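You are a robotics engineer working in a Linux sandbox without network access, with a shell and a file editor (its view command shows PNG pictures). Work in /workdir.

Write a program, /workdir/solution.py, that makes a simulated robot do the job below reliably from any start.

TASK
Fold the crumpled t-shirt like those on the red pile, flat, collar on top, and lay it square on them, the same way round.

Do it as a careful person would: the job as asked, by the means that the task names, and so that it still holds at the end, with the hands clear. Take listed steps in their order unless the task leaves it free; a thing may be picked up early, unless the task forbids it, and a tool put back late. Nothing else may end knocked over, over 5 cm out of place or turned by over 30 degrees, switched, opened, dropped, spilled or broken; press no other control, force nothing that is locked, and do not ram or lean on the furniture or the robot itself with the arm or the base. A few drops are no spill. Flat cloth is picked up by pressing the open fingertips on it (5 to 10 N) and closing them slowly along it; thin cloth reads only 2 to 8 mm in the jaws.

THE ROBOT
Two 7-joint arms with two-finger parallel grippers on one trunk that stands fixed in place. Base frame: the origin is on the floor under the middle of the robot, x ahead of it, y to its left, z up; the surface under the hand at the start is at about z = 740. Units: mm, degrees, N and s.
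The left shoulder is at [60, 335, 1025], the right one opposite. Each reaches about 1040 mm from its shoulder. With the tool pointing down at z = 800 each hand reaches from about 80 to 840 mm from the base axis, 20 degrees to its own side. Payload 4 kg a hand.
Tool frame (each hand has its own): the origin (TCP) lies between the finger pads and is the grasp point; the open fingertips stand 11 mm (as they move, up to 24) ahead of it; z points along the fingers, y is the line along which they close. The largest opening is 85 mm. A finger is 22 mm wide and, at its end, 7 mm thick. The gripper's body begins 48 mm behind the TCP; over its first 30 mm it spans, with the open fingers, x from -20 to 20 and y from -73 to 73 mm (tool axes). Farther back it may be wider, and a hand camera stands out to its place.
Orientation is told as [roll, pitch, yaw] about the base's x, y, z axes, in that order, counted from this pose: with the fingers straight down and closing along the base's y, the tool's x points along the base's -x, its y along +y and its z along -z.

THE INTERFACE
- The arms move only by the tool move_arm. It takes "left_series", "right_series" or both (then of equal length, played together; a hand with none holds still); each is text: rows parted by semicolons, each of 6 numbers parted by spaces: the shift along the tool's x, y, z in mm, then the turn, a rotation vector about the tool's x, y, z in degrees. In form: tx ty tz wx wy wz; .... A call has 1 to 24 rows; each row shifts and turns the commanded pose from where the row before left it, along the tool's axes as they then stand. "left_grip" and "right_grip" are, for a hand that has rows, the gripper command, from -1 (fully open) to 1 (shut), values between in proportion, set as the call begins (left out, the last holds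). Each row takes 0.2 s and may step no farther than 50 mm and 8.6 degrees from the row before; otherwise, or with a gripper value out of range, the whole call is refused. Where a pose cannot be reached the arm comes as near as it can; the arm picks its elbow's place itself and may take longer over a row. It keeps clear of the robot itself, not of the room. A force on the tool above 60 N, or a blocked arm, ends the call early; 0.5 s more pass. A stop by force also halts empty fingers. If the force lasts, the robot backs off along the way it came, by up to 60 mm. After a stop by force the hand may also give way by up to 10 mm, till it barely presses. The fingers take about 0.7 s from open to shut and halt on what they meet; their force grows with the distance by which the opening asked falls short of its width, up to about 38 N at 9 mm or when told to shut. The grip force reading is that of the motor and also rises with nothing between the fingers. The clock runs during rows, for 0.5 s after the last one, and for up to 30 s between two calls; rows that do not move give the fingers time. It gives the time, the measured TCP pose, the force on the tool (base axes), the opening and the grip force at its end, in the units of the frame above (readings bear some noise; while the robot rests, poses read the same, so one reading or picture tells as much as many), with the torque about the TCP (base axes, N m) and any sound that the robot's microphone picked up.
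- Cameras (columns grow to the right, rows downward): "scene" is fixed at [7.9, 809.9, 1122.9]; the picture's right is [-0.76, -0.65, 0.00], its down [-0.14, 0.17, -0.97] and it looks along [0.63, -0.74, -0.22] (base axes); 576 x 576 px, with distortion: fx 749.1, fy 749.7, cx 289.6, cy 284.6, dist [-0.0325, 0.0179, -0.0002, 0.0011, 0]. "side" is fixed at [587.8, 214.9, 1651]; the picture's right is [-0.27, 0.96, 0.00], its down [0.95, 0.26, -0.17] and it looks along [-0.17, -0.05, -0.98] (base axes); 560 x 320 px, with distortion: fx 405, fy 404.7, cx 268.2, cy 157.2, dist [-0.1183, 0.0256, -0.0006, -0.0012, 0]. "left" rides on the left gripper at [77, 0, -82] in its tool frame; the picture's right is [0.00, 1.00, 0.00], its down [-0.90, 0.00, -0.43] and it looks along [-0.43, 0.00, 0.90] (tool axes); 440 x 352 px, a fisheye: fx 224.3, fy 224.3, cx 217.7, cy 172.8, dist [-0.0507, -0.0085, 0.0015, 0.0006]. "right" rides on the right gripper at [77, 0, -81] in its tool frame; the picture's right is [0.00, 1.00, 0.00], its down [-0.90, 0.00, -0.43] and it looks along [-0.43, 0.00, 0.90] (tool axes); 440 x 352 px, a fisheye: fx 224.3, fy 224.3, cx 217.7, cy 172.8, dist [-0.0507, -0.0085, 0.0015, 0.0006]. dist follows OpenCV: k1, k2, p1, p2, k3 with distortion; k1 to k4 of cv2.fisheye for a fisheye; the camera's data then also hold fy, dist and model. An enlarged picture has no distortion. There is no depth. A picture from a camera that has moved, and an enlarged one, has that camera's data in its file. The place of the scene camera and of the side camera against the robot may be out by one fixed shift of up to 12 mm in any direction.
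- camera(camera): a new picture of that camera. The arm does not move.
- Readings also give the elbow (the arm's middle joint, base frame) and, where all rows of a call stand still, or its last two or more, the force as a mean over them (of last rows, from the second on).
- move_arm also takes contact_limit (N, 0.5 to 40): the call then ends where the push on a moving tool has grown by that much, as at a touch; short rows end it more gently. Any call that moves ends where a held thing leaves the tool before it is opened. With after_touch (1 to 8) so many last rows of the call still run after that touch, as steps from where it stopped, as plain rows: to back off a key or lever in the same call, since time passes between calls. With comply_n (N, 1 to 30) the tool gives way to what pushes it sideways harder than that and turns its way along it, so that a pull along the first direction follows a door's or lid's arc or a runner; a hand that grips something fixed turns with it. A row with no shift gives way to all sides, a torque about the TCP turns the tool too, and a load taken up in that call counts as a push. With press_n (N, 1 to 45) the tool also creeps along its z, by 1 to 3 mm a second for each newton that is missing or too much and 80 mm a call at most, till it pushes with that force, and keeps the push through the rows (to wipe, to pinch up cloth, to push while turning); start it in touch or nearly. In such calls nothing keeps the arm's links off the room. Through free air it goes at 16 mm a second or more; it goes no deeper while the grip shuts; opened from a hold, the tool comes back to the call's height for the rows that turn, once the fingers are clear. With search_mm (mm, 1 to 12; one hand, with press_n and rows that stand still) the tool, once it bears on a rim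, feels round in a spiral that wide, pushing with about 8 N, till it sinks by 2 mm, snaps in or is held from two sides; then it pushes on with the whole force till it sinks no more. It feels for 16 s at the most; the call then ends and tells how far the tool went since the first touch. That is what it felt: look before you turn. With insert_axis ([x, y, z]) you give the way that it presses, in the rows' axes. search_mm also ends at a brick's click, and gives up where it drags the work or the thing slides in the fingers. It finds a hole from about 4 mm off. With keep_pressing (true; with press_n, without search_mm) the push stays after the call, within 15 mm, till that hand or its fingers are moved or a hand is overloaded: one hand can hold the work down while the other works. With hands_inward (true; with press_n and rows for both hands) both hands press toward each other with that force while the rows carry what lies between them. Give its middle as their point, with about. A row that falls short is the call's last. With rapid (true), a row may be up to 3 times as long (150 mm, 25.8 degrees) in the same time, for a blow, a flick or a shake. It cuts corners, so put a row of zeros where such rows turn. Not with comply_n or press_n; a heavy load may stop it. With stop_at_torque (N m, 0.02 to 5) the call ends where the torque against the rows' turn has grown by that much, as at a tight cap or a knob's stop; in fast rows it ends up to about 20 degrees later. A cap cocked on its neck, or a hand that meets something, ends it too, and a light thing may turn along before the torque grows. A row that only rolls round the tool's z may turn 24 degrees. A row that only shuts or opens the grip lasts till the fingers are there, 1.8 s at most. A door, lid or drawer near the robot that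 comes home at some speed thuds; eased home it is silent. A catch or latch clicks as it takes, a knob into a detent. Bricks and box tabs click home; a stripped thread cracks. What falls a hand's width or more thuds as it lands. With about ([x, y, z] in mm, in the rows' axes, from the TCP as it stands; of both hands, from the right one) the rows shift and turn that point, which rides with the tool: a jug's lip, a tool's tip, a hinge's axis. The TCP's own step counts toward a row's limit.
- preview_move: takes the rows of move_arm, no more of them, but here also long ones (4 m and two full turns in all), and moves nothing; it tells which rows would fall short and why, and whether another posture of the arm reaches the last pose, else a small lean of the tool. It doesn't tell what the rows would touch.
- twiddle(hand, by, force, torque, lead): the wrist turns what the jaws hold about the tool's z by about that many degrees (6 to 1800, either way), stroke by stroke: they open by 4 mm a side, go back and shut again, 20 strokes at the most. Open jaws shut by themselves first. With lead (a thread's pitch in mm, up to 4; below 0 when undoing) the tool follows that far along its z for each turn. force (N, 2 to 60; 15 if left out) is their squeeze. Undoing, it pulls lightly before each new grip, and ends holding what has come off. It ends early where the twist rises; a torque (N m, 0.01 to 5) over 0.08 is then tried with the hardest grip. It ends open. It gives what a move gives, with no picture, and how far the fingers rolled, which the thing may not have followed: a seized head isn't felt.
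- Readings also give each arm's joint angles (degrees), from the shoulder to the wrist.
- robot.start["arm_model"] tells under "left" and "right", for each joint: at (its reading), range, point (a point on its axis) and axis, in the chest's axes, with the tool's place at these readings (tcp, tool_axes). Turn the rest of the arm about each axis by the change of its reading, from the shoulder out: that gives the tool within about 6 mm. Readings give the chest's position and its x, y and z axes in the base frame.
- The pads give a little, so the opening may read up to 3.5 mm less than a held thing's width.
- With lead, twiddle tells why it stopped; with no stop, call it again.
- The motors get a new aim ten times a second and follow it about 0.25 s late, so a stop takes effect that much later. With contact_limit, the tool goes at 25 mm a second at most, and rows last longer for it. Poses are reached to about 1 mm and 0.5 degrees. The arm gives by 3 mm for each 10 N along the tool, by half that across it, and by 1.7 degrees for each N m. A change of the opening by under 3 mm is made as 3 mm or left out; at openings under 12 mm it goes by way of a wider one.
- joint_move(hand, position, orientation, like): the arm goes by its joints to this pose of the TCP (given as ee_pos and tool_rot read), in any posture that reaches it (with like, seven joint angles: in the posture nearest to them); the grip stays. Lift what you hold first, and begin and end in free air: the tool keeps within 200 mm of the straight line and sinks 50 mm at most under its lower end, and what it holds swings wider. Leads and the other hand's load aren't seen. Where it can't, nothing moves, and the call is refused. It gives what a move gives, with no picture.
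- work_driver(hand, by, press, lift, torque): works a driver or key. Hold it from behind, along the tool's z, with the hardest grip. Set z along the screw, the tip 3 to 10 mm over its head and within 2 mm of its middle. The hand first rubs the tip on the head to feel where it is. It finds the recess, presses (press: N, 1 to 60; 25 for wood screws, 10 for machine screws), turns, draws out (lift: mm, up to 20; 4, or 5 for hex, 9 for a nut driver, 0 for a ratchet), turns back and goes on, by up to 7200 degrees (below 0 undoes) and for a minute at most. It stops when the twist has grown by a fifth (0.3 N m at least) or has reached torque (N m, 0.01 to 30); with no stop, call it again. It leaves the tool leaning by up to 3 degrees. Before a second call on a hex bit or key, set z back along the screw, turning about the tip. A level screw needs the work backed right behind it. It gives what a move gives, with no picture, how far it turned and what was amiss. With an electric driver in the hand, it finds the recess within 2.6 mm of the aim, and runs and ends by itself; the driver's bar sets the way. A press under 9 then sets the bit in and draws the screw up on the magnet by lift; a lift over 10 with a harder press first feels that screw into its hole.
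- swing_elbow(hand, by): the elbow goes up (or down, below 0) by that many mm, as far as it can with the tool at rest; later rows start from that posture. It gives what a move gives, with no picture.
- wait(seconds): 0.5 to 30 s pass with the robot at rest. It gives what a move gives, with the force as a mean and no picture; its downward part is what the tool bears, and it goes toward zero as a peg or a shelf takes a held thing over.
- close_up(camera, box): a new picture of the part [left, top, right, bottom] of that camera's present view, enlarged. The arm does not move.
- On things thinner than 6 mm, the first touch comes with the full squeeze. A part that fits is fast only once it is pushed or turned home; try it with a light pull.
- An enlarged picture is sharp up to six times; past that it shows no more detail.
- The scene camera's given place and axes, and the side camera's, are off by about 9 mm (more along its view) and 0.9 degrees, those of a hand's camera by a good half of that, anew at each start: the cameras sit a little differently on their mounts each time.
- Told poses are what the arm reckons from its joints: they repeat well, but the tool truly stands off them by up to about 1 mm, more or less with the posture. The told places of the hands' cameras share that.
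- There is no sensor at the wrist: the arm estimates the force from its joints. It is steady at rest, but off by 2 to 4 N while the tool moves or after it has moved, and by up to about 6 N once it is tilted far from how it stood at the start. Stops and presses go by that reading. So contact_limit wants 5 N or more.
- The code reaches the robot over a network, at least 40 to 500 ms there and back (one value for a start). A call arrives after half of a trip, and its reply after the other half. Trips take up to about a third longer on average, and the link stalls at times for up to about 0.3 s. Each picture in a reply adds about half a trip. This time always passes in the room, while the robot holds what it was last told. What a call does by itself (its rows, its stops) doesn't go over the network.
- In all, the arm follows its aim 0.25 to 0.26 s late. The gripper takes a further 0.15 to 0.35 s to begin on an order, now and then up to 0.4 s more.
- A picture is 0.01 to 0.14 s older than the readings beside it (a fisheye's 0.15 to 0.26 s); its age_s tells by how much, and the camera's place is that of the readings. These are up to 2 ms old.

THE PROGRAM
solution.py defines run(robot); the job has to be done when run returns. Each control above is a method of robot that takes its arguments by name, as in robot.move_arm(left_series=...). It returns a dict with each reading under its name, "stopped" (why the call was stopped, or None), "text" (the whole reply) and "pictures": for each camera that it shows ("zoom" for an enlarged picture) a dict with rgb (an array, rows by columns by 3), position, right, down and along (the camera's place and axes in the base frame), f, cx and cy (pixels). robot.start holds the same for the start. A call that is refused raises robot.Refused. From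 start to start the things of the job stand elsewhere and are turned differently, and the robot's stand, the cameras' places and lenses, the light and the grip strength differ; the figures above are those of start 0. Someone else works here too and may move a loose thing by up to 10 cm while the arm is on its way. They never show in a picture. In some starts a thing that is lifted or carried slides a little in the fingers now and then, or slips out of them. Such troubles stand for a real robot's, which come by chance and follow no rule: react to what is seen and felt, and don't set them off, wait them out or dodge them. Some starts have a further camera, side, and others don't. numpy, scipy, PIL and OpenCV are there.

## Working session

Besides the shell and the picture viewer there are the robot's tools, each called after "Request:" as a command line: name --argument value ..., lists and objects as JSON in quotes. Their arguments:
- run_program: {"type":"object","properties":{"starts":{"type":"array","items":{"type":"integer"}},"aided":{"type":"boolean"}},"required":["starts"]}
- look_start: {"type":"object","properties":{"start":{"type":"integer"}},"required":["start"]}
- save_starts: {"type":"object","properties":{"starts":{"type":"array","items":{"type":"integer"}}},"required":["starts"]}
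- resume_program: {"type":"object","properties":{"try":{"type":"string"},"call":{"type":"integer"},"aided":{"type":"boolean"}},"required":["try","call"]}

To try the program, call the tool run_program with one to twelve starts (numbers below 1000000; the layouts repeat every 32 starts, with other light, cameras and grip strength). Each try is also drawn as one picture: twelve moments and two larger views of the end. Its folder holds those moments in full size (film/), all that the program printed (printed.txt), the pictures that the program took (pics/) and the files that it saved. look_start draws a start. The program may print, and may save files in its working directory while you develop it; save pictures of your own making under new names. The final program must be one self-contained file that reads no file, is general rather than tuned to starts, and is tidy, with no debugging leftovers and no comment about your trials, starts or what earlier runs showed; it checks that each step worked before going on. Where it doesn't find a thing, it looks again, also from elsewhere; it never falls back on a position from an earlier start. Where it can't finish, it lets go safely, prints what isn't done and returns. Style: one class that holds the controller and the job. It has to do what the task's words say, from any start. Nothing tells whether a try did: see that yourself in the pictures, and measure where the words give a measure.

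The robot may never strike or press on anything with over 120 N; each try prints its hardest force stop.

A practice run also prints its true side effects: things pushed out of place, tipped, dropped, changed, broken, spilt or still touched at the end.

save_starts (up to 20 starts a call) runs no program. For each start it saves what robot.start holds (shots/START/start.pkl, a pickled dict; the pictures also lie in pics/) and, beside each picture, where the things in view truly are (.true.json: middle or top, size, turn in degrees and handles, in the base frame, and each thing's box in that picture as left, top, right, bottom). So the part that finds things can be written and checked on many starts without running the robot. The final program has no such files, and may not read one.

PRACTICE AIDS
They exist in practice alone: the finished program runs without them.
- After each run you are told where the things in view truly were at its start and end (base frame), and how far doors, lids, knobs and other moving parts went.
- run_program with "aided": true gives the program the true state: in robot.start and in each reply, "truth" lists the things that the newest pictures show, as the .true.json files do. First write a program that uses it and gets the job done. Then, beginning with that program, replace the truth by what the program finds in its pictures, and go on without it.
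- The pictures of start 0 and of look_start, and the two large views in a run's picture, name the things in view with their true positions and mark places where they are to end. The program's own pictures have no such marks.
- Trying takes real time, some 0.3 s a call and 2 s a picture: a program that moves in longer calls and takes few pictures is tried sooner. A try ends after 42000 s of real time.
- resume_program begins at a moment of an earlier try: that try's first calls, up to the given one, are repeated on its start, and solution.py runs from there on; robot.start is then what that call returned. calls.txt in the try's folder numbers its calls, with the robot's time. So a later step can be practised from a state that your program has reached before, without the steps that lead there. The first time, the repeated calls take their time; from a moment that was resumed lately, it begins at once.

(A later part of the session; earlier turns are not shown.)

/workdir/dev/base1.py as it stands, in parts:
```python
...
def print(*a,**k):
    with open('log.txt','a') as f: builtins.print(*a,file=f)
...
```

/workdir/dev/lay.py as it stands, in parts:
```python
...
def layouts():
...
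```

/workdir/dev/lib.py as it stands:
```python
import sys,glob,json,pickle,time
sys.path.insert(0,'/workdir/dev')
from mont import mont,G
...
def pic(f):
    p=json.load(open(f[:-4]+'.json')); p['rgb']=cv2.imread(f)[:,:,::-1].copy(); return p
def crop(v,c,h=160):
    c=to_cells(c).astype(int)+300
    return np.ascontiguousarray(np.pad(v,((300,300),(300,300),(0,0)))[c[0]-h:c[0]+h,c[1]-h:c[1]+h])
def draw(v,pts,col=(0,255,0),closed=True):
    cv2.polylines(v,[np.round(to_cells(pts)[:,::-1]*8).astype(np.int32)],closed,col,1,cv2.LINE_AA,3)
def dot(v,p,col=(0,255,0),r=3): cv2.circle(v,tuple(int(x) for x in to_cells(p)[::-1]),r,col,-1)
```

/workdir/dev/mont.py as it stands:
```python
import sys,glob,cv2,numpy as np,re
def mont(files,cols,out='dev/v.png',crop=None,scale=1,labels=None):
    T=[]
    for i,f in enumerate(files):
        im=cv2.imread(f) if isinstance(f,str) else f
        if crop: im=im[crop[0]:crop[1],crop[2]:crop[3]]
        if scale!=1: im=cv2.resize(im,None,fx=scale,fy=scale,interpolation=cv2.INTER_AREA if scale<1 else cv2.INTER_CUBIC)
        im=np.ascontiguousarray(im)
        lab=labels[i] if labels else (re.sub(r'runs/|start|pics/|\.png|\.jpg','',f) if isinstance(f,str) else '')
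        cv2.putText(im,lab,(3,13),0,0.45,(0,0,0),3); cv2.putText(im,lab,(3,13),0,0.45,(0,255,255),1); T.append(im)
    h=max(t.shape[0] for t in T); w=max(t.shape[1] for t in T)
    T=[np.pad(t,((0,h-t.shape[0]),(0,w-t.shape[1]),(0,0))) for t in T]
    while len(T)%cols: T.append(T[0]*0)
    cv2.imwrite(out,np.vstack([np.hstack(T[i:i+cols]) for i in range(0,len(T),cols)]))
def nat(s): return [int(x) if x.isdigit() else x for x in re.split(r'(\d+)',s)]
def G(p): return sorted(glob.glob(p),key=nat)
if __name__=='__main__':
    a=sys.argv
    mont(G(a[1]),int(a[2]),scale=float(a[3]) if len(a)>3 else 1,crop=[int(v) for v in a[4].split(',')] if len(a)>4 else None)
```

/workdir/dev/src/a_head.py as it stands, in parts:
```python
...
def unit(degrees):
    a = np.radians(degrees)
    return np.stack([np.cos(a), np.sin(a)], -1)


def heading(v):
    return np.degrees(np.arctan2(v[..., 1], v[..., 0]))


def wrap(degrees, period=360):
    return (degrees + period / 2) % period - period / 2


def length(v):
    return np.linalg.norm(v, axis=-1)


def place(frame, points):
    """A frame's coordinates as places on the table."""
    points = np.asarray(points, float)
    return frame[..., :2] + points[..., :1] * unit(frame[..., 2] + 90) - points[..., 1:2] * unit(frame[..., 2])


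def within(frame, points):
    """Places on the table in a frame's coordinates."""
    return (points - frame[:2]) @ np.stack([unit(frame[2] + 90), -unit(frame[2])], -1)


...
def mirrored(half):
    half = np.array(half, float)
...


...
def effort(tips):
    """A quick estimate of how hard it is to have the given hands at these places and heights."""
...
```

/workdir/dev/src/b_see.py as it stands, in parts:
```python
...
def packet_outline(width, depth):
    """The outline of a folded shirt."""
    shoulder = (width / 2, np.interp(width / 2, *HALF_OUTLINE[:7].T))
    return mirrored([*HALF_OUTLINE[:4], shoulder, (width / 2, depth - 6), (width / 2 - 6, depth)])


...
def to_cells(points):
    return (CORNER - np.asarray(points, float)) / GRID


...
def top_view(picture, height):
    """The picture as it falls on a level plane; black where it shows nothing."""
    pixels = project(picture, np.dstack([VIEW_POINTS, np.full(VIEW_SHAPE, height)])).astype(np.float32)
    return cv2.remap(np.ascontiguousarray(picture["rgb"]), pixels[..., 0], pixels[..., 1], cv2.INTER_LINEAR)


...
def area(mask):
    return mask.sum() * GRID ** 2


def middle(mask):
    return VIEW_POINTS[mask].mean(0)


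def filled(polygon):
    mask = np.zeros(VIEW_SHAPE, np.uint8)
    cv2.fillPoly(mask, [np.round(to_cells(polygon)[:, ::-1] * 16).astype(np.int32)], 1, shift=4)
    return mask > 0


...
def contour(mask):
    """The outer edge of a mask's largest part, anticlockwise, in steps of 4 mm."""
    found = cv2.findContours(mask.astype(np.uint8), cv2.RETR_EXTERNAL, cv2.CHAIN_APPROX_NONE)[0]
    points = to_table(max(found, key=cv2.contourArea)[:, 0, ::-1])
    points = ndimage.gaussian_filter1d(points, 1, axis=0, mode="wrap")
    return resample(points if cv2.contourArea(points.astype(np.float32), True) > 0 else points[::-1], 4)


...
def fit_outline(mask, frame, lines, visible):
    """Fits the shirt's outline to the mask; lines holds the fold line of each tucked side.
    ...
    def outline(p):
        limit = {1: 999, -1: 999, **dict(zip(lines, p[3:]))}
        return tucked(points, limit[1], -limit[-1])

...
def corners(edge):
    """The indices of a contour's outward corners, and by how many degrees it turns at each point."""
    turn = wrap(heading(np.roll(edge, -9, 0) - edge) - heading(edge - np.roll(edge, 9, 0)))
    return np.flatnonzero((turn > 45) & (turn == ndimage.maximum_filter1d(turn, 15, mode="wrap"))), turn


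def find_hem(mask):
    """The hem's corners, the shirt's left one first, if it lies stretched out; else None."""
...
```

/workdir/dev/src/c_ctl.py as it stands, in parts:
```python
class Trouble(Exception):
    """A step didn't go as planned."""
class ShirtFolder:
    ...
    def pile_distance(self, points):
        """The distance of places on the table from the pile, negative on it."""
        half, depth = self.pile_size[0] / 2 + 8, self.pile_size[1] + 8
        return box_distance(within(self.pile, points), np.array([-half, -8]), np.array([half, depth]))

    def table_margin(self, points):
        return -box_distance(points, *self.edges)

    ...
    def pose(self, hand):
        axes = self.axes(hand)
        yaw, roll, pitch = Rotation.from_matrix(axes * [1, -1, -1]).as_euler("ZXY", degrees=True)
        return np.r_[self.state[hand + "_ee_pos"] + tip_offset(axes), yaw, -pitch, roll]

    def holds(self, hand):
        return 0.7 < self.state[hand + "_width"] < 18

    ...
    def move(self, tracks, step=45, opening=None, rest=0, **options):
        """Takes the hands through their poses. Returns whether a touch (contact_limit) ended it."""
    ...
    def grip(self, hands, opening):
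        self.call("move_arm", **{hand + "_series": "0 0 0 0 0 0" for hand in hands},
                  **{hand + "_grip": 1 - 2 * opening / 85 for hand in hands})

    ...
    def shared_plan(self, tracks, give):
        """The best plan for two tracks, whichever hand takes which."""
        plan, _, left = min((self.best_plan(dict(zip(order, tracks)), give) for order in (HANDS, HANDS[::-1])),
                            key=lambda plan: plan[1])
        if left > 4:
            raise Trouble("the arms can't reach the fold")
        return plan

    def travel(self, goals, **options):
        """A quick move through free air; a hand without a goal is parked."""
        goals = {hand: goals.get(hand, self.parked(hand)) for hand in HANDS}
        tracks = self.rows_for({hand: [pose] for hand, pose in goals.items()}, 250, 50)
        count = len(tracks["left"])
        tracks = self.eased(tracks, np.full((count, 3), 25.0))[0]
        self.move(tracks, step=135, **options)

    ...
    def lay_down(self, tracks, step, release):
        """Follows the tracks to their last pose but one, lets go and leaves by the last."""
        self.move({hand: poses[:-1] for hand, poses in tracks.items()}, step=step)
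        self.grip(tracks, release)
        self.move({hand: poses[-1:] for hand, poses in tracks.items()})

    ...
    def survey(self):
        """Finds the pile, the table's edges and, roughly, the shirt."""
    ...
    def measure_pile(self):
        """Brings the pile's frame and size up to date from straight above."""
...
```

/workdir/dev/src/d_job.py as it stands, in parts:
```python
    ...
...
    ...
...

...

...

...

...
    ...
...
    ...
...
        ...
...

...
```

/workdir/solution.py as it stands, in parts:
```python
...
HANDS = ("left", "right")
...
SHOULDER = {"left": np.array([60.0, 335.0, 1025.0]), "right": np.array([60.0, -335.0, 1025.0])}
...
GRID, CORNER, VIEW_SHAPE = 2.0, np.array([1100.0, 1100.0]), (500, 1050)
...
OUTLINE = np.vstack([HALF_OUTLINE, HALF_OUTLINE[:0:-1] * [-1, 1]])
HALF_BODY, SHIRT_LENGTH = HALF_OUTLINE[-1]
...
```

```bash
    # Laying the shirt out. A lay ends with the hands at a frame's origin, moving along its
    # heading, with the cloth behind them.

    def crowding(self, frames, body, fringe):
        """How badly cloth lies in each frame: its body and its fringe, over an edge or the pile."""
        total = 0
        for points, margin, scale in ((body, 22, 9), (fringe, 8, 35)):
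            points = place(frames[:, None], points)
            for free, weight in ((self.table_margin(points), 1), (self.pile_distance(points), 1.4)):
                total = total + (weight * np.maximum(margin - free, 0).max(-1) / scale) ** 2
        return total

    def frames_for(self, body, fringe, then):
        """The frames that have room for the cloth, and what each costs, the next steps included."""
        (near, right), (_, left) = self.edges
        frames = np.stack(np.meshgrid(np.arange(near + 24, 900, 20), np.arange(max(right, -700), min(left, 700), 15),
                                      np.arange(-180, 180, 10)), -1).reshape(-1, 3)
        frames = frames[self.table_margin(place(frames[:, None], body[::3])).min(-1) > -10]
        cost = self.crowding(frames, body, fringe)
        frames, cost = frames[cost < cost.min() + 40], cost[cost < cost.min() + 40]
        return frames, cost + then(frames)

    def plan_lay(self, pinches, span, hang, room, give, flips=(False, True), hands=HANDS):
        """Chooses where to lay the cloth, and with which hands; returns the frame and the plan.

        pinches holds one pinch or two, the latter with the cloth on the left of the line
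        from the second to the first; room holds the frames and costs that come into question.
        """
        frames, cost = room
        stations = np.array([(0, hang + 30, hang + 12), (0, 100, 55), (0, 12, 5), (0, 0, 70)], float)
        spots = np.array(pinches, float)[:, :2]
        options = []
        for order, flip in itertools.product(itertools.permutations(hands, len(spots)), flips):
            across = np.array([1, -1])[:len(spots)] * (-span if flip else span) / 2
            tips = {hand: raised(frames, stations + [x, 0, 0]) for hand, x in zip(order, across)}
            start = {hand: np.array([[*spot, 100]]) for hand, spot in zip(order, spots)}
            turn = np.zeros(len(frames))
            if len(spots) == 2:
                turn = (wrap(heading(tips["left"][:, 0] - tips["right"][:, 0]) - 90)
                        - wrap(heading(start["left"] - start["right"]) - 90))
            total = cost + effort(tips)[:, :3].sum(-1) + 2 * effort(start) + (turn / 60) ** 2 + flip
            for _ in range(3):
                k = total.argmin()
                options.append((total[k], cost[k], frames[k], turn[k], {hand: tips[hand][k] for hand in order}))
                alike = (length(frames[:, :2] - frames[k, :2]) < 90) & (np.abs(wrap(frames[:, 2] - frames[k, 2])) < 15)
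                total = np.where(alike, np.inf, total)
        plans = []
        for _, own, frame, turn, tips in sorted(options, key=lambda option: option[0])[:7]:
            plan, total, left = self.best_plan(self.lay_tracks(pinches, tips, turn), give)
            plans.append((own + total + 4 * left ** 2, left, frame, plan))
            if left < 1.2:
                break
        _, left, frame, plan = min(plans, key=lambda entry: entry[0])
        if left > 4:
            raise Trouble("the arms can't lay the shirt out")
        return frame, plan

    def lay_tracks(self, pinches, tips, turn):
        """The hands' poses from these pinches through these places, turning by so many degrees."""
        spots = np.array(pinches, float)[:, :2]
        highs = np.array([stations[0] for stations in tips.values()])
        inward = self.shirt_place - spots.mean(0)
        inward *= min(1, 60 / max(length(inward), 1))
        centre = spots.mean(0) + inward + 0.4 * (highs[:, :2].mean(0) - spots.mean(0) - inward)
        tracks = {}
        for (hand, stations), (*spot, yaw) in zip(tips.items(), pinches):
            arm = spot - spots.mean(0)
            midway = centre + length(arm) * unit(heading(arm) + 0.6 * turn)
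            track = [(*spot, 90, yaw), (*spot, -0.5, yaw), (*(spot + 0.9 * inward - 0.04 * arm), 110, yaw),
                     (*midway, 0.9 * stations[0, 2], yaw + 0.6 * turn), *[(*s, yaw + turn) for s in stations]]
            tracks[hand] = np.c_[track, np.zeros((len(track), 2))] + [0, 0, TABLE, 0, 0, 0]
        return tracks

    def pinchable(self, shirt):
        """The part of the shirt's mask where fingers have the table under them and room."""
        return shirt & (self.table_margin(VIEW_POINTS) > 8) & (self.pile_distance(VIEW_POINTS) > 22)

    def plan_strip(self, pinch, hands=HANDS):
        def then(frames):
            return pair_effort(*np.swapaxes(raised(frames, [(0, 20, 100), (0, 420, 100)]), 0, 1))

        body = resample(mirrored([(20, -10), (70, 200), (70, 430)]), 70)
        room = self.frames_for(body, mirrored([(110, 330), (50, 490)]), then)
        return self.plan_lay([pinch], 0, 490, room, LOOSE_GIVE, flips=(False,), hands=hands)

    def draw_out(self, shirt, tip):
        """Hangs the shirt from one tip and lays it as a strip, whose far end is one of its corners."""
        frame, plan = self.plan_strip(find_pinch(self.pinchable(shirt), tip))
        self.carry(plan, 32, 49, 32)
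        self.shirt_place = place(frame, (0, 230))
        return place(frame, [(1, 0), (-1, 0)])

    def spread(self, shirt, tips):
        """Hangs the shirt from two tips, pulls it just taut between them and lays it out."""
        def then(frames):
            return 2 * pair_effort(*np.swapaxes(raised(frames, mirrored([(130, 310, 100)])), 0, 1)) + (
                wrap(frames[:, 2]) / 45) ** 2

        pinches = [find_pinch(self.pinchable(shirt), tip) for tip in tips]
        if within(np.r_[tips[0], heading(tips[0] - tips[1]) - 90], self.shirt_place)[1] < 0:
            pinches.reverse()
        body = resample(mirrored([(235, -5), (160, 60), (150, 335)]), 70)
        room = self.frames_for(body, mirrored([(255, 0), (200, 150)]), then)
        frame, plan = self.plan_lay(pinches, 460, 345, room, LOOSE_GIVE)
        self.pinch(plan, 32)
        span = min(0.95 * length(pinches[0][:2] - pinches[1][:2]), 460)
        self.move(self.spanned(plan, span, slice(2, 5)), step=49)
        if span < 450:
            self.move({hand: poses[4:5] for hand, poses in plan.items()}, contact_limit=6)
            span = length(self.pose("left")[:2] - self.pose("right")[:2]) - 20
        self.lay_down(self.spanned(plan, span, slice(4, None)), 49, 32)
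        self.shirt_place = place(frame, (0, 140))
        return place(frame, mirrored([(span / 2, 12)]))

    def spanned(self, plan, span, part):
        """A part of a plan with the hands no farther apart than this."""
        tracks = {hand: poses[part].copy() for hand, poses in plan.items()}
        apart = tracks["left"][:, :2] - tracks["right"][:, :2]
        for hand, poses in tracks.items():
            poses[:, :2] -= SIDE[hand] * apart / 2 * np.maximum(1 - span / length(apart), 0)[:, None]
        return self.eased(tracks, LOOSE_GIVE[part])[0]

    def fold_effort(self, frames):
        """How hard a shirt that lies flat in each of these frames is to fold and put on the pile."""
        pairs = [[(side * 90, 42, height), (side * 90, 400, height)] for side in (1, -1) for height in (0,)]
        pairs += [[(-side * 55, 42, 180), (-side * 55, 400, 180)] for side in (1, -1)] + [[(60, 225, 0), (-60, 225, 0)]]
        total = sum(pair_effort(*np.swapaxes(raised(frames, pair), 0, 1)) for pair in pairs)
        return total / 2 + (wrap(frames[:, 2] - self.pile[2]) / 50) ** 2 + (wrap(frames[:, 2]) / 60) ** 4

    def lay_by_hem(self, shirt, hem):
        """Hangs the shirt from its hem and lays it flat, the same side up, where it can be folded."""
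        def then(frames):
            return self.fold_effort(np.c_[place(frames, (0, SHIRT_LENGTH)), frames[:, 2] + 180])

        up = heading(hem[0] - hem[1]) - 90
        pinches = [find_pinch(self.pinchable(shirt), corner, [up]) for corner in hem[::-1]]
        body = resample(tucked(OUTLINE, 156, -156), 60) * [1, -1] + [0, SHIRT_LENGTH]
        sleeves = mirrored(HALF_OUTLINE[5:8]) * [1, -1] + [0, SHIRT_LENGTH]
        span = max(length(pinches[0][:2] - pinches[1][:2]) - 4, 235)
        frame, plan = self.plan_lay(pinches, span, SHIRT_LENGTH, self.frames_for(body, sleeves, then),
                                    NEAT_GIVE, flips=(False,))
        self.carry(plan, 32, 47, 30)
        self.shirt_place = place(frame, (0, SHIRT_LENGTH / 2))
        return place(frame, mirrored([(span / 2, 12)]))

    def turn_over(self, shirt, frame):
        """Hangs the flat shirt from one side and lays it with its other face up."""
        edge, choices = contour(shirt), []
        for side in (1, -1):
            ends = np.array([SLEEVE_TIP, HALF_OUTLINE[-1]]) * [side, 1]
            tips = edge[length(edge[:, None] - place(frame, ends)).argmin(0)]
            pinches = [find_pinch(self.pinchable(shirt), tip) for tip in tips[::-side]]
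            spots = [np.array([[*pinch[:2], 100]]) for pinch in pinches]
            miss = sum(length(pinch[:2] - tip) for pinch, tip in zip(pinches, place(frame, ends)[::-side]))
            choices.append((pair_effort(*spots)[0] + miss / 40, side, pinches))
        _, side, pinches = min(choices, key=lambda choice: choice[0])
        held = np.r_[(pinches[0][:2] + pinches[1][:2]) / 2, heading(pinches[0] - pinches[1]) - 90]

        def laid(points):
            return within(held, place(frame, points)) * [-1, 1] + [0, 12]

        def then(frames):
            left, right = np.swapaxes(raised(frames, np.c_[laid([(-130, 415), (130, 415)]), [100, 100]]), 0, 1)
            return 2 * effort({"left": left, "right": right}) + (wrap(heading(left - right) - 90) / 50) ** 2

        room = self.frames_for(laid(resample(tucked(OUTLINE, 150, -150), 60)), laid(mirrored(HALF_OUTLINE[6:8])), then)
        span = length(pinches[0][:2] - pinches[1][:2]) - 6
        goal, plan = self.plan_lay(pinches, span, 420, room, LOOSE_GIVE, flips=(True,))
        self.carry(plan, 32, 49, 32)
        self.shirt_place = place(goal, laid((0, SHIRT_LENGTH / 2)))
        return place(goal, mirrored([(span / 2, 12)]))

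P
python3 - <<'P'
s=open('/workdir/dev/src/a_head.py').read()
s=s.replace('''RADII = np.r_[55, 62, 68, 62, 56, 52, 50, HAND_BALLS[:, 3]]
''','''RADII = np.r_[55, 62, 68, 62, 56, 52, 50, HAND_BALLS[:, 3]]
# The degrees by which yaw, pitch and roll may readily differ at each pose of a lay.
NEAT_GIVE = np.array([(20, 40, 10), (12, 40, 0), (25, 40, 30), (25, 50, 40), (25, 50, 40), (20, 40, 30),
                      (15, 30, 15), (30, 40, 40)], float)
LOOSE_GIVE = np.array([(30, 40, 10), (25, 40, 0), (50, 40, 30)] + [(90, 50, 50)] * 3 + [(90, 35, 30), (90, 40, 40)], float)
''')
s=s.replace('''    return np.vstack([half, half[::-1] * [-1, 1]])''','''    return np.vstack([half, np.c_[-half[::-1, 0], half[::-1, 1:]]])''')
open('/workdir/dev/src/a_head.py','w').write(s)
s=open('/workdir/dev/lib.py').read()
s=s.replace("for f in sorted(glob.glob('/workdir/dev/src/*.py')): exec(compile(open(f).read(),f,'exec'))","open('/tmp/all.py','w').write(''.join(open(f).read() for f in sorted(glob.glob('/workdir/dev/src/*.py')))); exec(compile(open('/tmp/all.py').read(),'/tmp/all.py','exec'))")
open('/workdir/dev/lib.py','w').write(s)
P
```

```text
(no output)
```

```bash
cd /workdir && cat > dev/src/e_job.py <<'P'
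    def fitted(self, shirt, frame, lines):
        """The shirt's frame and fold lines, and the errors of its body's and its sleeves' outline."""
        def visible(points):
            return (self.table_margin(points) > 6) & (self.pile_distance(points) > 35)

        frame, lines, points, errors = fit_outline(shirt, frame, lines, visible)
        sleeve = np.abs(points[:, 0]) > HALF_BODY + 8
        return frame, lines, np.abs(errors[~sleeve]), np.abs(errors[sleeve])

    def open_out(self):
        """Works on the shirt till it lies flat with its print up; returns its frame."""
        held, hem_lays, spreads = None, 0, 0
        for _ in range(22):
            shirt, white = self.see_shirt()
            hem, whole = find_hem(shirt), False
            if hem:
                up = heading(hem[0] - hem[1]) - 90
                frame, _, body, sleeves = self.fitted(shirt, np.r_[np.mean(hem, 0) + SHIRT_LENGTH * unit(up), up], {})
                whole = np.percentile(body, 70) < 14
                self.note(f"hem {whole} {frame} body {np.percentile(body, [50, 70, 90, 100])} sleeves {np.percentile(np.r_[sleeves, 0], [50, 80, 100])} print {area(white)}")
            self.note(f"area {area(shirt)} hem_lays {hem_lays} spreads {spreads}")
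            try:
                if whole and area(white) < 400:
                    held, hem_lays = self.turn_over(shirt, frame), 0
                elif whole and hem_lays and np.percentile(body, 90) < 5 + 3 * hem_lays:
                    return frame
                elif hem and hem_lays < (4 if whole else 2):
                    held, hem_lays = self.lay_by_hem(shirt, hem), hem_lays + 1
                elif held is None or spreads >= 4:
                    held, hem_lays, spreads = self.draw_out(shirt, self.sharpest_tip(shirt)), 0, 0
                else:
                    held, hem_lays, spreads = self.spread(shirt, self.far_tips(shirt, held)), 0, spreads + 1
            except Trouble as trouble:
                self.note(f"trouble {trouble}")
                held = self.let_go() or (held if held is not None and hem else None)
        raise Trouble("the shirt couldn't be laid flat")

    def note(self, text):
        pass

    def sharpest_tip(self, shirt):
        edge = contour(self.pinchable(shirt))
        tips = np.c_[edge, np.full(len(edge), 100)]
        reach = np.minimum(*(effort({hand: tips}) for hand in HANDS))
        score = corners(edge)[1] + 0.4 * length(edge - middle(shirt)) - 8 * reach - 100 * (self.pile_distance(edge) < 35)
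        return edge[score.argmax()]

    def far_tips(self, shirt, held):
        """The tip that hung lowest from the line last held, and the tip farthest from that."""
        edge = contour(self.pinchable(shirt))
        depth = length(edge[:, None] - np.linspace(*held, 12)).min(-1)
        sharp = 0.25 * corners(edge)[1]
        first = edge[(depth + sharp).argmax()]
        return first, edge[(length(edge - first) + sharp).argmax()]

    def let_go(self):
        """Frees both hands, laying down what they hold. Returns the line held, if cloth was laid."""
        holding = [hand for hand in HANDS if self.holds(hand)]
        hand = max(holding, key=lambda hand: -length(self.shirt_place - SHOULDER[hand][:2]), default=None)
        loose = [other for other in HANDS if other != hand]
        self.grip(loose, 45)
        self.move({other: [self.pose(other) + [0, 0, 60, 0, 0, 0]] for other in loose
                   if self.pose(other)[2] < TABLE + 120} or {loose[0]: [self.pose(loose[0])]})
        if hand is None:
            return None
        self.travel({hand: self.pose(hand) + [0, 0, 40, 0, 0, 0]})
        frame, plan = self.plan_strip(np.r_[self.shirt_place, self.pose(hand)[3]], (hand,))
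        self.lay_down({hand: plan[hand][3:]}, 49, 32)
        self.shirt_place = place(frame, (0, 230))
        return tuple(place(frame, [(1, 0), (-1, 0)]))

    # Folding

    def tuck(self, frame, side, line, height):
        """Lifts the shirt along a fold line and lays it back, so that the side beyond ends up under."""
        path = [(0, 90, 0), (0, -0.5, 0), (-0.8 * height, height, 0), (-0.95 * height, height - 5, 0),
                (-65, 55, 20), (-15, 20, 30), (20, 6, 30), (10, 70, 15)]
        tracks = [[(*place(frame, (side * (line + out), down)), TABLE + up, frame[2], 0, -side * roll)
                   for out, up, roll in path] for down in (44, SHIRT_LENGTH - 17)]
        give = np.array([(20, 40, 10), (15, 40, 0)] + [(15, 40, 30)] * 2 + [(15, 40, 20)] * 3 + [(30, 40, 40)], float)
        self.carry(self.shared_plan(tracks, give), 30, 35, 24)

    def fold_sides(self, frame):
        """Tucks both sides under; returns the frame in the middle of the strip that is left."""
        lines, half = {}, self.pile_size[0] / 2
        first = min((1, -1), key=lambda side: length(place(frame, (side * 150, 200)) - self.pile_middle))
        for side, height in ((first, 185), (-first, 160)):
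            line = half - 2 - 0.4 * (lines.get(first, half) - half)
            self.tuck(frame, side, line, height)
            shirt, white = self.see_shirt()
            frame, lines, body, _ = self.fitted(shirt, np.r_[place(frame, (side * 15, 0)), frame[2]], {**lines, side: line + 4})
            self.note(f"tuck {frame} {lines} body {np.percentile(body, [50, 70, 90, 100])} print {area(white)} {within(frame, middle(white))}")
            if np.percentile(body, 90) > 11 or abs(lines[side] - half) > 20 or area(white) < 400:
                raise Trouble("a side didn't fold under neatly")
        return np.r_[place(frame, ((lines[1] - lines[-1]) / 2, 0)), frame[2]]

    def put_on_pile(self, frame):
        """Picks the strip up across its middle, which halves it, and lays it on the pile."""
        fold, top = self.pile_size[1] + 8, self.pile_top + 6
        goal = np.r_[self.pile[:2], frame[2] + wrap(self.pile[2] - frame[2])]
        path = [(frame, fold, TABLE + 90, 0), (frame, fold, TABLE - 1, 0), (frame, fold - 110, TABLE + 170, 0),
                (frame, fold - 150, top + 255, 0), (goal, -45, top + 250, 0), (goal, -45, top + 205, 0),
                (goal, fold - 80, top + 50, 20), (goal, fold - 14, top + 6, 35), (goal, fold + 10, top + 60, 25)]
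        tracks = [[(*place(at, (side * 58, down)), z, at[2] + 90, 0, -lean) for at, down, z, lean in path]
                  for side in (1, -1)]
        give = np.array([(20, 30, 10), (12, 30, 5), (15, 20, 30)] + [(15, 25, 40)] * 3
                        + [(12, 20, 25), (10, 15, 20), (30, 40, 40)], float)
        self.carry(self.shared_plan(tracks, give), 50, 35, 24)

    def work(self):
        self.survey()
        for _ in range(3):
            try:
                frame = self.fold_sides(self.open_out())
                self.measure_pile()
                self.put_on_pile(frame)
                break
            except Trouble as trouble:
                self.note(f"trouble {trouble}")
                self.let_go()
        self.look(self.pile_middle, 190)

P
cat > dev/src/y_dev.py <<'P'

import time,os,re,builtins,pickle,traceback
np.set_printoptions(suppress=True,precision=1,linewidth=200)
def log(*a):
    with open('log.txt','a') as f: builtins.print(*a,file=f)
class Dev(ShirtFolder):
    def __init__(s,robot):
        super().__init__(robot); s.t0=time.time(); s.n=0; s.calls=0; s.marks=[]; s.view=None
        m=re.search(r'start(\d+)',os.getcwd()); s.id=int(m.group(1)) if m else -1
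    def note(s,text): log('  *',text)
    def call(s,control,**kw):
        r=super().call(control,**kw); s.calls+=1; l=s.state
        if control in('camera','close_up'): return r
        st=[f.name for f in traceback.extract_stack()[:-1] if f.filename==traceback.extract_stack()[-1].filename and f.name not in('run','work','move','carry','<genexpr>')]
        n=max([v.count(';')+1 for k,v in kw.items() if k.endswith('series')]+[0])
        log(f"[{time.time()-s.t0:5.0f}] #{s.calls} t={l['t']:.1f} {'>'.join(st[-3:])} {n}r {(l['stopped'] or '')[:90]}",*[f"{h[0].upper()}{s.pose(h).round().astype(int).tolist()} F{l[h+'_ft_force']} w{l[h+'_width']}" for h in HANDS if h+'_series' in kw or kw.get('hand')==h])
        for ln in r['text'].split('\n'):
            if not re.match(r'(t:|left_|right_|chest|left joints|right joints|stop)',ln): log('      !',ln[:200])
        return r
    def truth(s):
        t=s.state.get('truth')
        if t is None: return None
        if isinstance(t,dict): t=t['things']
        for x in t:
            if 'lies_open' in x: log('   truth',{k:v for k,v in x.items() if k not in('name','box','corners')}); return x
    def see_shirt(s):
        shirt,white=super().see_shirt(); s.truth(); s.n+=1; s.view=top_view(s.last[1],743); s.c=middle(shirt); s.save()
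        pickle.dump({k:v for k,v in vars(s).items() if k in('mounts','edges','pile','pile_size','pile_top','shirt_place','calls')}|{'pic':s.last[1]},open(f's{s.n:02d}.pkl','wb'))
        log(f'  * SEE {s.n} at call {s.calls}'); return shirt,white
    def save(s):
        c=to_cells(s.c).astype(int)+200
        cv2.imwrite(f'c{s.n:02d}.png',np.pad(s.view,((200,200),(200,200),(0,0)))[c[0]-160:c[0]+160,c[1]-160:c[1]+160,::-1])
    def pinch(s,plan,opening):
        if s.view is not None:
            for h,p in plan.items():
                a,b=(tuple(int(v) for v in to_cells(p[1][:2]+k*opening/2*unit(p[1][3]+90))[::-1]) for k in(1,-1))
                cv2.line(s.view,a,b,(0,255,0) if h=='left' else (0,160,255),2)
            op=[f.name for f in traceback.extract_stack() if f.name in('draw_out','spread','lay_by_hem','turn_over','tuck','put_on_pile')]
            c=to_cells(s.c).astype(int); cv2.putText(s.view,op[-1] if op else '',(int(c[1])-155,int(c[0])+152),0,0.5,(0,0,255)); s.save()
        super().pinch(plan,opening)
    def best_plan(s,tracks,give):
        r=super().best_plan(tracks,give); log(f'      plan {list(tracks)} {r[1]:.1f} {r[2]:.1f}'); return r
    def look(s,*a,**k):
        s.last=super().look(*a,**k); return s.last
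def guarded(f):
    def run(robot):
        try: f(robot)
        except Exception: log(traceback.format_exc())
    return run
P
cat > dev/t.py <<'P'
import sys; sys.path.insert(0,'dev')
from lib import *
E=pickle.load(open('dev/E.pkl','rb'))
class R: start={}
class Sim(ShirtFolder):
    def best_plan(s,t,g):
        r=super().best_plan(t,g); s.res.append((round(r[1]),round(r[2],1))); return r
    def carry(s,plan,*a): s.plan=plan
    def pinch(s,plan,*a): s.plan=plan; raise StopIteration
    def plan_lay(s,*a,**k):
        r=super().plan_lay(*a,**k); s.frame=r[0]; s.span=a[1]; return r
T=[]
for k in [int(a) for a in sys.argv[1:]]:
    b=Sim(R); b.edges,c,a=E[k]; b.pile_size=np.array([180,220.]); b.pile=np.r_[c+110*unit(a),a]
    v=np.full(VIEW_SHAPE+(3,),255,np.uint8); (n,r),(f,l)=b.edges; draw(v,np.array([[n,r],[n,l],[f,l],[f,r]]),(0,0,0)); draw(v,place(b.pile,packet_outline(180,220)),(255,0,0))
    for h in HANDS: dot(v,SHOULDER[h][:2]+[45,0],(0,0,0),5)
    def op(name,fn,col,poly):
        b.res=[]; t0=time.time()
        try: r=fn()
        except StopIteration: r=None
        except Trouble as e: print('   TROUBLE',e); r=None
        print(k,name,b.frame if poly is not None else '',b.res,round(time.time()-t0,1),'lean',[int(np.hypot(p[:,4],p[:,5]).max()) for p in b.plan.values()])
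        if poly is None: return r
        P=place(b.frame,poly); draw(v,P,col); b.shirt_place=P.mean(0); return filled(P),P
    hc=np.array(__import__('lay').layouts()[k][1]['centre'][:2]); m=filled(hc+100*unit(np.arange(0,360,30))); b.shirt_place=hc
    m,P=op('strip',lambda:b.draw_out(m,hc+100*unit(-60)),(0,160,0),mirrored([(10,0),(70,300),(10,440)]))
    m,P=op('diag',lambda:b.spread(m,(P[0],P[2])),(0,0,255),np.array([(240,0),(100,300),(-240,0)]))
    m,P=op('SS',lambda:b.spread(m,(P[1],P[2])),(0,190,190),mirrored([(240,0),(153,50),(153,335)]))
    HH=OUTLINE*[1,-1]+[0,428]
    m,P=op('HH',lambda:b.lay_by_hem(m,find_hem(m)),(200,0,200),HH); fr=np.r_[place(b.frame,(0,428)),b.frame[2]+180]
    for s in(1,-1): op('tuck',lambda:b.tuck(fr,s,88,185),None,None)
    op('half',lambda:b.put_on_pile(fr),None,None)
    op('turn',lambda:b.turn_over(m,fr),(255,140,0),mirrored([(160,0),(200,310)]))
    cv2.putText(v,str(k),(220,60),0,1.5,(0,0,0),2); T.append(v[:,150:950,::-1])
mont(T,3,scale=0.7)
P
python3 dev/t.py 26 7 20
```

```text
26 strip [ 350.  267. -100.] [(1, 0.0)] 0.4 lean [18]
26 diag [650. 177.   0.] [(1, 0.0)] 0.8 lean [0, 3]
26 SS [770. -78.  10.] [(1, 0.2)] 0.7 lean [7, 0]
26 HH [330. 207. 170.] [(75, 2.5), (15, 1.3), (34, 0.9)] 0.9 lean [37, 37]
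26 tuck  [(24, 2.7), (1732, 16.4)] 0.5 lean [34, 18]
26 tuck  [(3, 0.3), (4, 0.1)] 0.5 lean [28, 30]
26 half  [(19, 1.7), (951, 14.2)] 0.8 lean [35, 30]
26 turn [610. 327.  70.] [(11, 1.2)] 0.8 lean [37, 12]
7 strip [588. 571.  60.] [(1, 0.0)] 0.4 lean [8]
7 diag [768. 106. -10.] [(1, 0.2)] 0.5 lean [0, 6]
7 SS [768. 106.   0.] [(1, 0.0)] 0.6 lean [7, 0]
7 HH [348. 166. 170.] [(42, 3.7), (39, 0.4)] 1.0 lean [47, 47]
7 tuck  [(19, 2.0), (661, 6.6)] 0.6 lean [33, 21]
7 tuck  [(3, 0.4), (4, 0.3)] 0.4 lean [28, 30]
7 half  [(7, 0.1), (116, 1.8)] 1.5 lean [42, 34]
7 turn [728. 271.  60.] [(18, 1.9), (16, 0.5)] 1.0 lean [45, 4]
20 strip [658. -25. -70.] [(2, 0.5)] 0.4 lean [14]
20 diag [798. 110.   0.] [(2, 0.6)] 0.6 lean [4, 10]
20 SS [798. 200.   0.] [(9, 1.9), (4, 0.7)] 0.7 lean [17, 5]
20 HH [578. 305. 130.] [(29, 0.3)] 0.8 lean [38, 67]
20 tuck  [(166, 5.5), (97, 1.8)] 1.2 lean [78, 42]
20 tuck  [(2652, 25.0), (8, 0.3)] 1.0 lean [41, 30]
20 half  [(67, 1.8), (1904, 16.6)] 0.7 lean [75, 28]
20 turn [ 878. -130.   40.] [(21, 1.5), (14, 0.3)] 0.8 lean [37, 39]
```

```bash
cd /workdir && python3 - <<'P'
s=open('dev/src/d_job.py').read()
s=s.replace('''        cost = self.crowding(frames, body, fringe)
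''','''        cost = self.crowding(frames, np.vstack([body, (body[::2] + body.mean(0)) / 2, body.mean(0)]), fringe)
''')
open('dev/src/d_job.py','w').write(s)
P
python3 dev/t.py 26 7 20 14 21 0
```

```text
26 strip [ 350.  267. -100.] [(1, 0.0)] 0.5 lean [18]
26 diag [770. -78.  10.] [(1, 0.2)] 0.7 lean [0, 6]
26 SS [770. -78.  10.] [(1, 0.3)] 0.6 lean [7, 0]
26 HH [350. -93. 170.] [(75, 2.5), (21, 0.6)] 0.9 lean [31, 57]
26 tuck  [(8, 0.6), (9, 0.5)] 0.8 lean [35, 23]
26 tuck  [(1894, 14.6), (2, 0.3)] 1.0 lean [31, 26]
26 half  [(16, 1.0), (1463, 10.6)] 0.7 lean [34, 28]
26 turn [ 470. -303. -110.] [(9, 0.6)] 1.2 lean [15, 44]
7 strip [588. 571.  60.] [(1, 0.0)] 0.4 lean [8]
7 diag [648. 481.   0.] [(2, 0.0)] 0.9 lean [21, 0]
7 SS [648. 481.   0.] [(6, 0.1)] 0.8 lean [34, 0]Traceback (most recent call last):
  File "/workdir/dev/t.py", line 30, in <module>
    m,P=op('HH',lambda:b.lay_by_hem(m,find_hem(m)),(200,0,200),HH); fr=np.r_[place(b.frame,(0,428)),b.frame[2]+180]
        ~~^^^^^^^^^^^^^^^^^^^^^^^^^^^^^^^^^^^^^^^^^^^^^^^^^^^^^^^^
  File "/workdir/dev/t.py", line 19, in op
    try: r=fn()
           ~~^^
  File "/workdir/dev/t.py", line 30, in <lambda>
    m,P=op('HH',lambda:b.lay_by_hem(m,find_hem(m)),(200,0,200),HH); fr=np.r_[place(b.frame,(0,428)),b.frame[2]+180]
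                       ~~~~~~~~~~~~^^^^^^^^^^^^^^^
  File "/tmp/all.py", line 909, in lay_by_hem
    frame, plan = self.plan_lay(pinches, span, SHIRT_LENGTH, self.frames_for(body, sleeves, then),
                  ~~~~~~~~~~~~~^^^^^^^^^^^^^^^^^^^^^^^^^^^^^^^^^^^^^^^^^^^^^^^^^^^^^^^^^^^^^^^^^^^
                                NEAT_GIVE, flips=(False,))
                                ^^^^^^^^^^^^^^^^^^^^^^^^^^
  File "/workdir/dev/t.py", line 11, in plan_lay
    r=super().plan_lay(*a,**k); s.frame=r[0]; s.span=a[1]; return r
  File "/tmp/all.py", line 818, in plan_lay
    plan, total, left = self.best_plan(self.lay_tracks(pinches, tips, turn), give)
                        ~~~~~~~~~~~~~~^^^^^^^^^^^^^^^^^^^^^^^^^^^^^^^^^^^^^^^^^^^^
  File "/workdir/dev/t.py", line 7, in best_plan
    r=super().best_plan(t,g); s.res.append((round(r[1]),round(r[2],1))); return r
                                            ~~~~~^^^^^^
OverflowError: cannot convert float infinity to integer
```

View /workdir/dev/v.png

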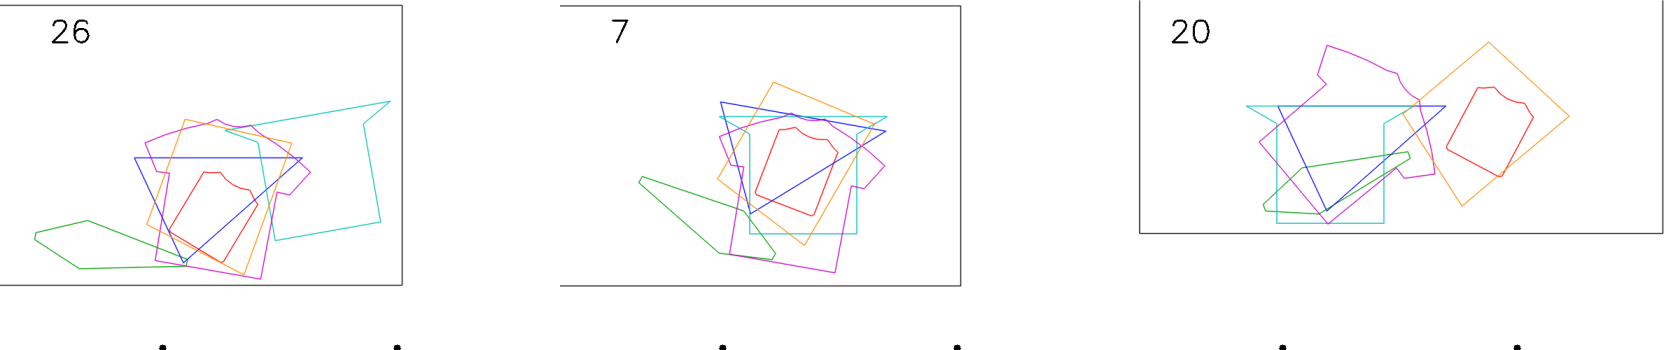

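```bash
cd /workdir && sed -i 's/s.res.append((round(r\[1\]),round(r\[2\],1)))/s.res.append(f"{r[1]:.0f}\/{r[2]:.1f}")/; s/b.res,round/*b.res,"|",round/' dev/t.py && python3 dev/t.py 26 7 20 14 21 0
```

```text
26 strip [ 350.  267. -100.] 1/0.0 | 0.5 lean [18]
26 diag [770. -78.  10.] 1/0.2 | 0.7 lean [0, 6]
26 SS [770. -78.  10.] 1/0.3 | 0.7 lean [7, 0]
26 HH [350. -93. 170.] 75/2.5 21/0.6 | 0.9 lean [31, 57]
26 tuck  8/0.6 9/0.5 | 0.8 lean [35, 23]
26 tuck  1894/14.6 2/0.3 | 1.0 lean [31, 26]
26 half  16/1.0 1463/10.6 | 0.7 lean [34, 28]
26 turn [ 470. -303. -110.] 9/0.6 | 1.1 lean [15, 44]
7 strip [588. 571.  60.] 1/0.0 | 0.4 lean [8]
7 diag [648. 481.   0.] 2/0.0 | 0.9 lean [21, 0]
7 SS [648. 481.   0.] 6/0.1 | 0.8 lean [34, 0]
7 HH [ 408. -164. -180.] 37/3.2 52/1.3 158/8.7 1326/13.1 inf/inf 1883/15.2 | 1.4 lean [52, 60]
7 tuck  10/0.5 4/0.1 | 0.6 lean [33, 30]
7 tuck  791/13.2 86/3.2 | 0.6 lean [51, 13]
7 half  8/0.2 962/14.4 | 1.4 lean [38, 38]
7 turn [ 648. -329. -100.] 144/7.4 1126/15.4 22/1.2 27/1.8 70/3.6 14/1.0 | 2.2 lean [20, 58]
20 strip [658. -25. -70.] 2/0.5 | 0.5 lean [14]
20 diag [798. 110.   0.] 2/0.6 | 0.7 lean [4, 10]
20 SS [798. 200.   0.] 9/1.9 4/0.7 | 0.8 lean [17, 5]
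20 HH [578. 305. 130.] 29/0.3 | 0.9 lean [38, 67]
20 tuck  166/5.5 97/1.8 | 1.2 lean [78, 42]
20 tuck  2652/25.0 8/0.3 | 1.0 lean [41, 30]
20 half  67/1.8 1904/16.6 | 0.7 lean [75, 28]
20 turn [798. 260.  50.] 21/1.5 390/7.9 297/7.7 315/5.0 1371/20.2 1006/14.8 | 2.0 lean [54, 22]
14 strip [524. 696.  70.] 1/0.0 | 0.5 lean [8]
14 diag [624. 396. -10.] 2/0.0 | 0.9 lean [7, 0]
14 SS [ 624. -174.   10.] 2/0.1 | 0.8 lean [16, 0]
14 HH [ 264. -234. -170.] 11/0.9 | 0.9 lean [27, 35]
14 tuck  6/0.3 4/0.8 | 0.4 lean [32, 31]
14 tuck  728/14.5 8/0.2 | 0.5 lean [33, 13]
14 half  20/0.4 240/4.5 | 1.4 lean [24, 35]
14 turn [ 524. -369.  -80.] 10/1.0 | 1.3 lean [18, 37]
21 strip [532. 693.  70.] 1/0.0 | 0.5 lean [8]
21 diag [ 812. -147.   10.] 2/0.3 | 0.7 lean [14, 7]
21 SS [ 852. -132.   10.] 7/1.6 4/0.4 | 1.0 lean [21, 13]
21 HH [ 312. -177. -180.] 27/0.8 | 0.8 lean [27, 58]
21 tuck  5/0.2 3/0.3 | 0.7 lean [26, 29]
21 tuck  922/19.6 6/0.4 | 0.8 lean [31, 17]
21 half  13/1.1 837/10.6 | 1.4 lean [34, 36]
21 turn [ 452. -297. -120.] 2447/14.2 9/0.8 | 1.4 lean [5, 45]
0 strip [728. 432.  40.] 0/0.0 | 0.5 lean [8]
0 diag [668. 342. -10.] 1/0.1 | 0.8 lean [2, 0]
0 SS [648. 342.   0.] 3/0.6 | 0.8 lean [15, 0]
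0 HH [388. 447. 150.] 38/2.1 26/0.7 | 1.2 lean [53, 42]
   TROUBLE the arms can't reach the fold
0 tuck  2027/23.7 282/4.5 | 1.1 lean [53, 42]
0 tuck  63/4.0 14/0.1 | 1.1 lean [51, 31]
0 half  9/0.5 530/7.4 | 0.7 lean [33, 42]
0 turn [448. 462. 110.] 450/11.2 275/8.0 21/1.6 202/8.0 31/1.9 201/5.7 | 2.3 lean [58, 15]
```

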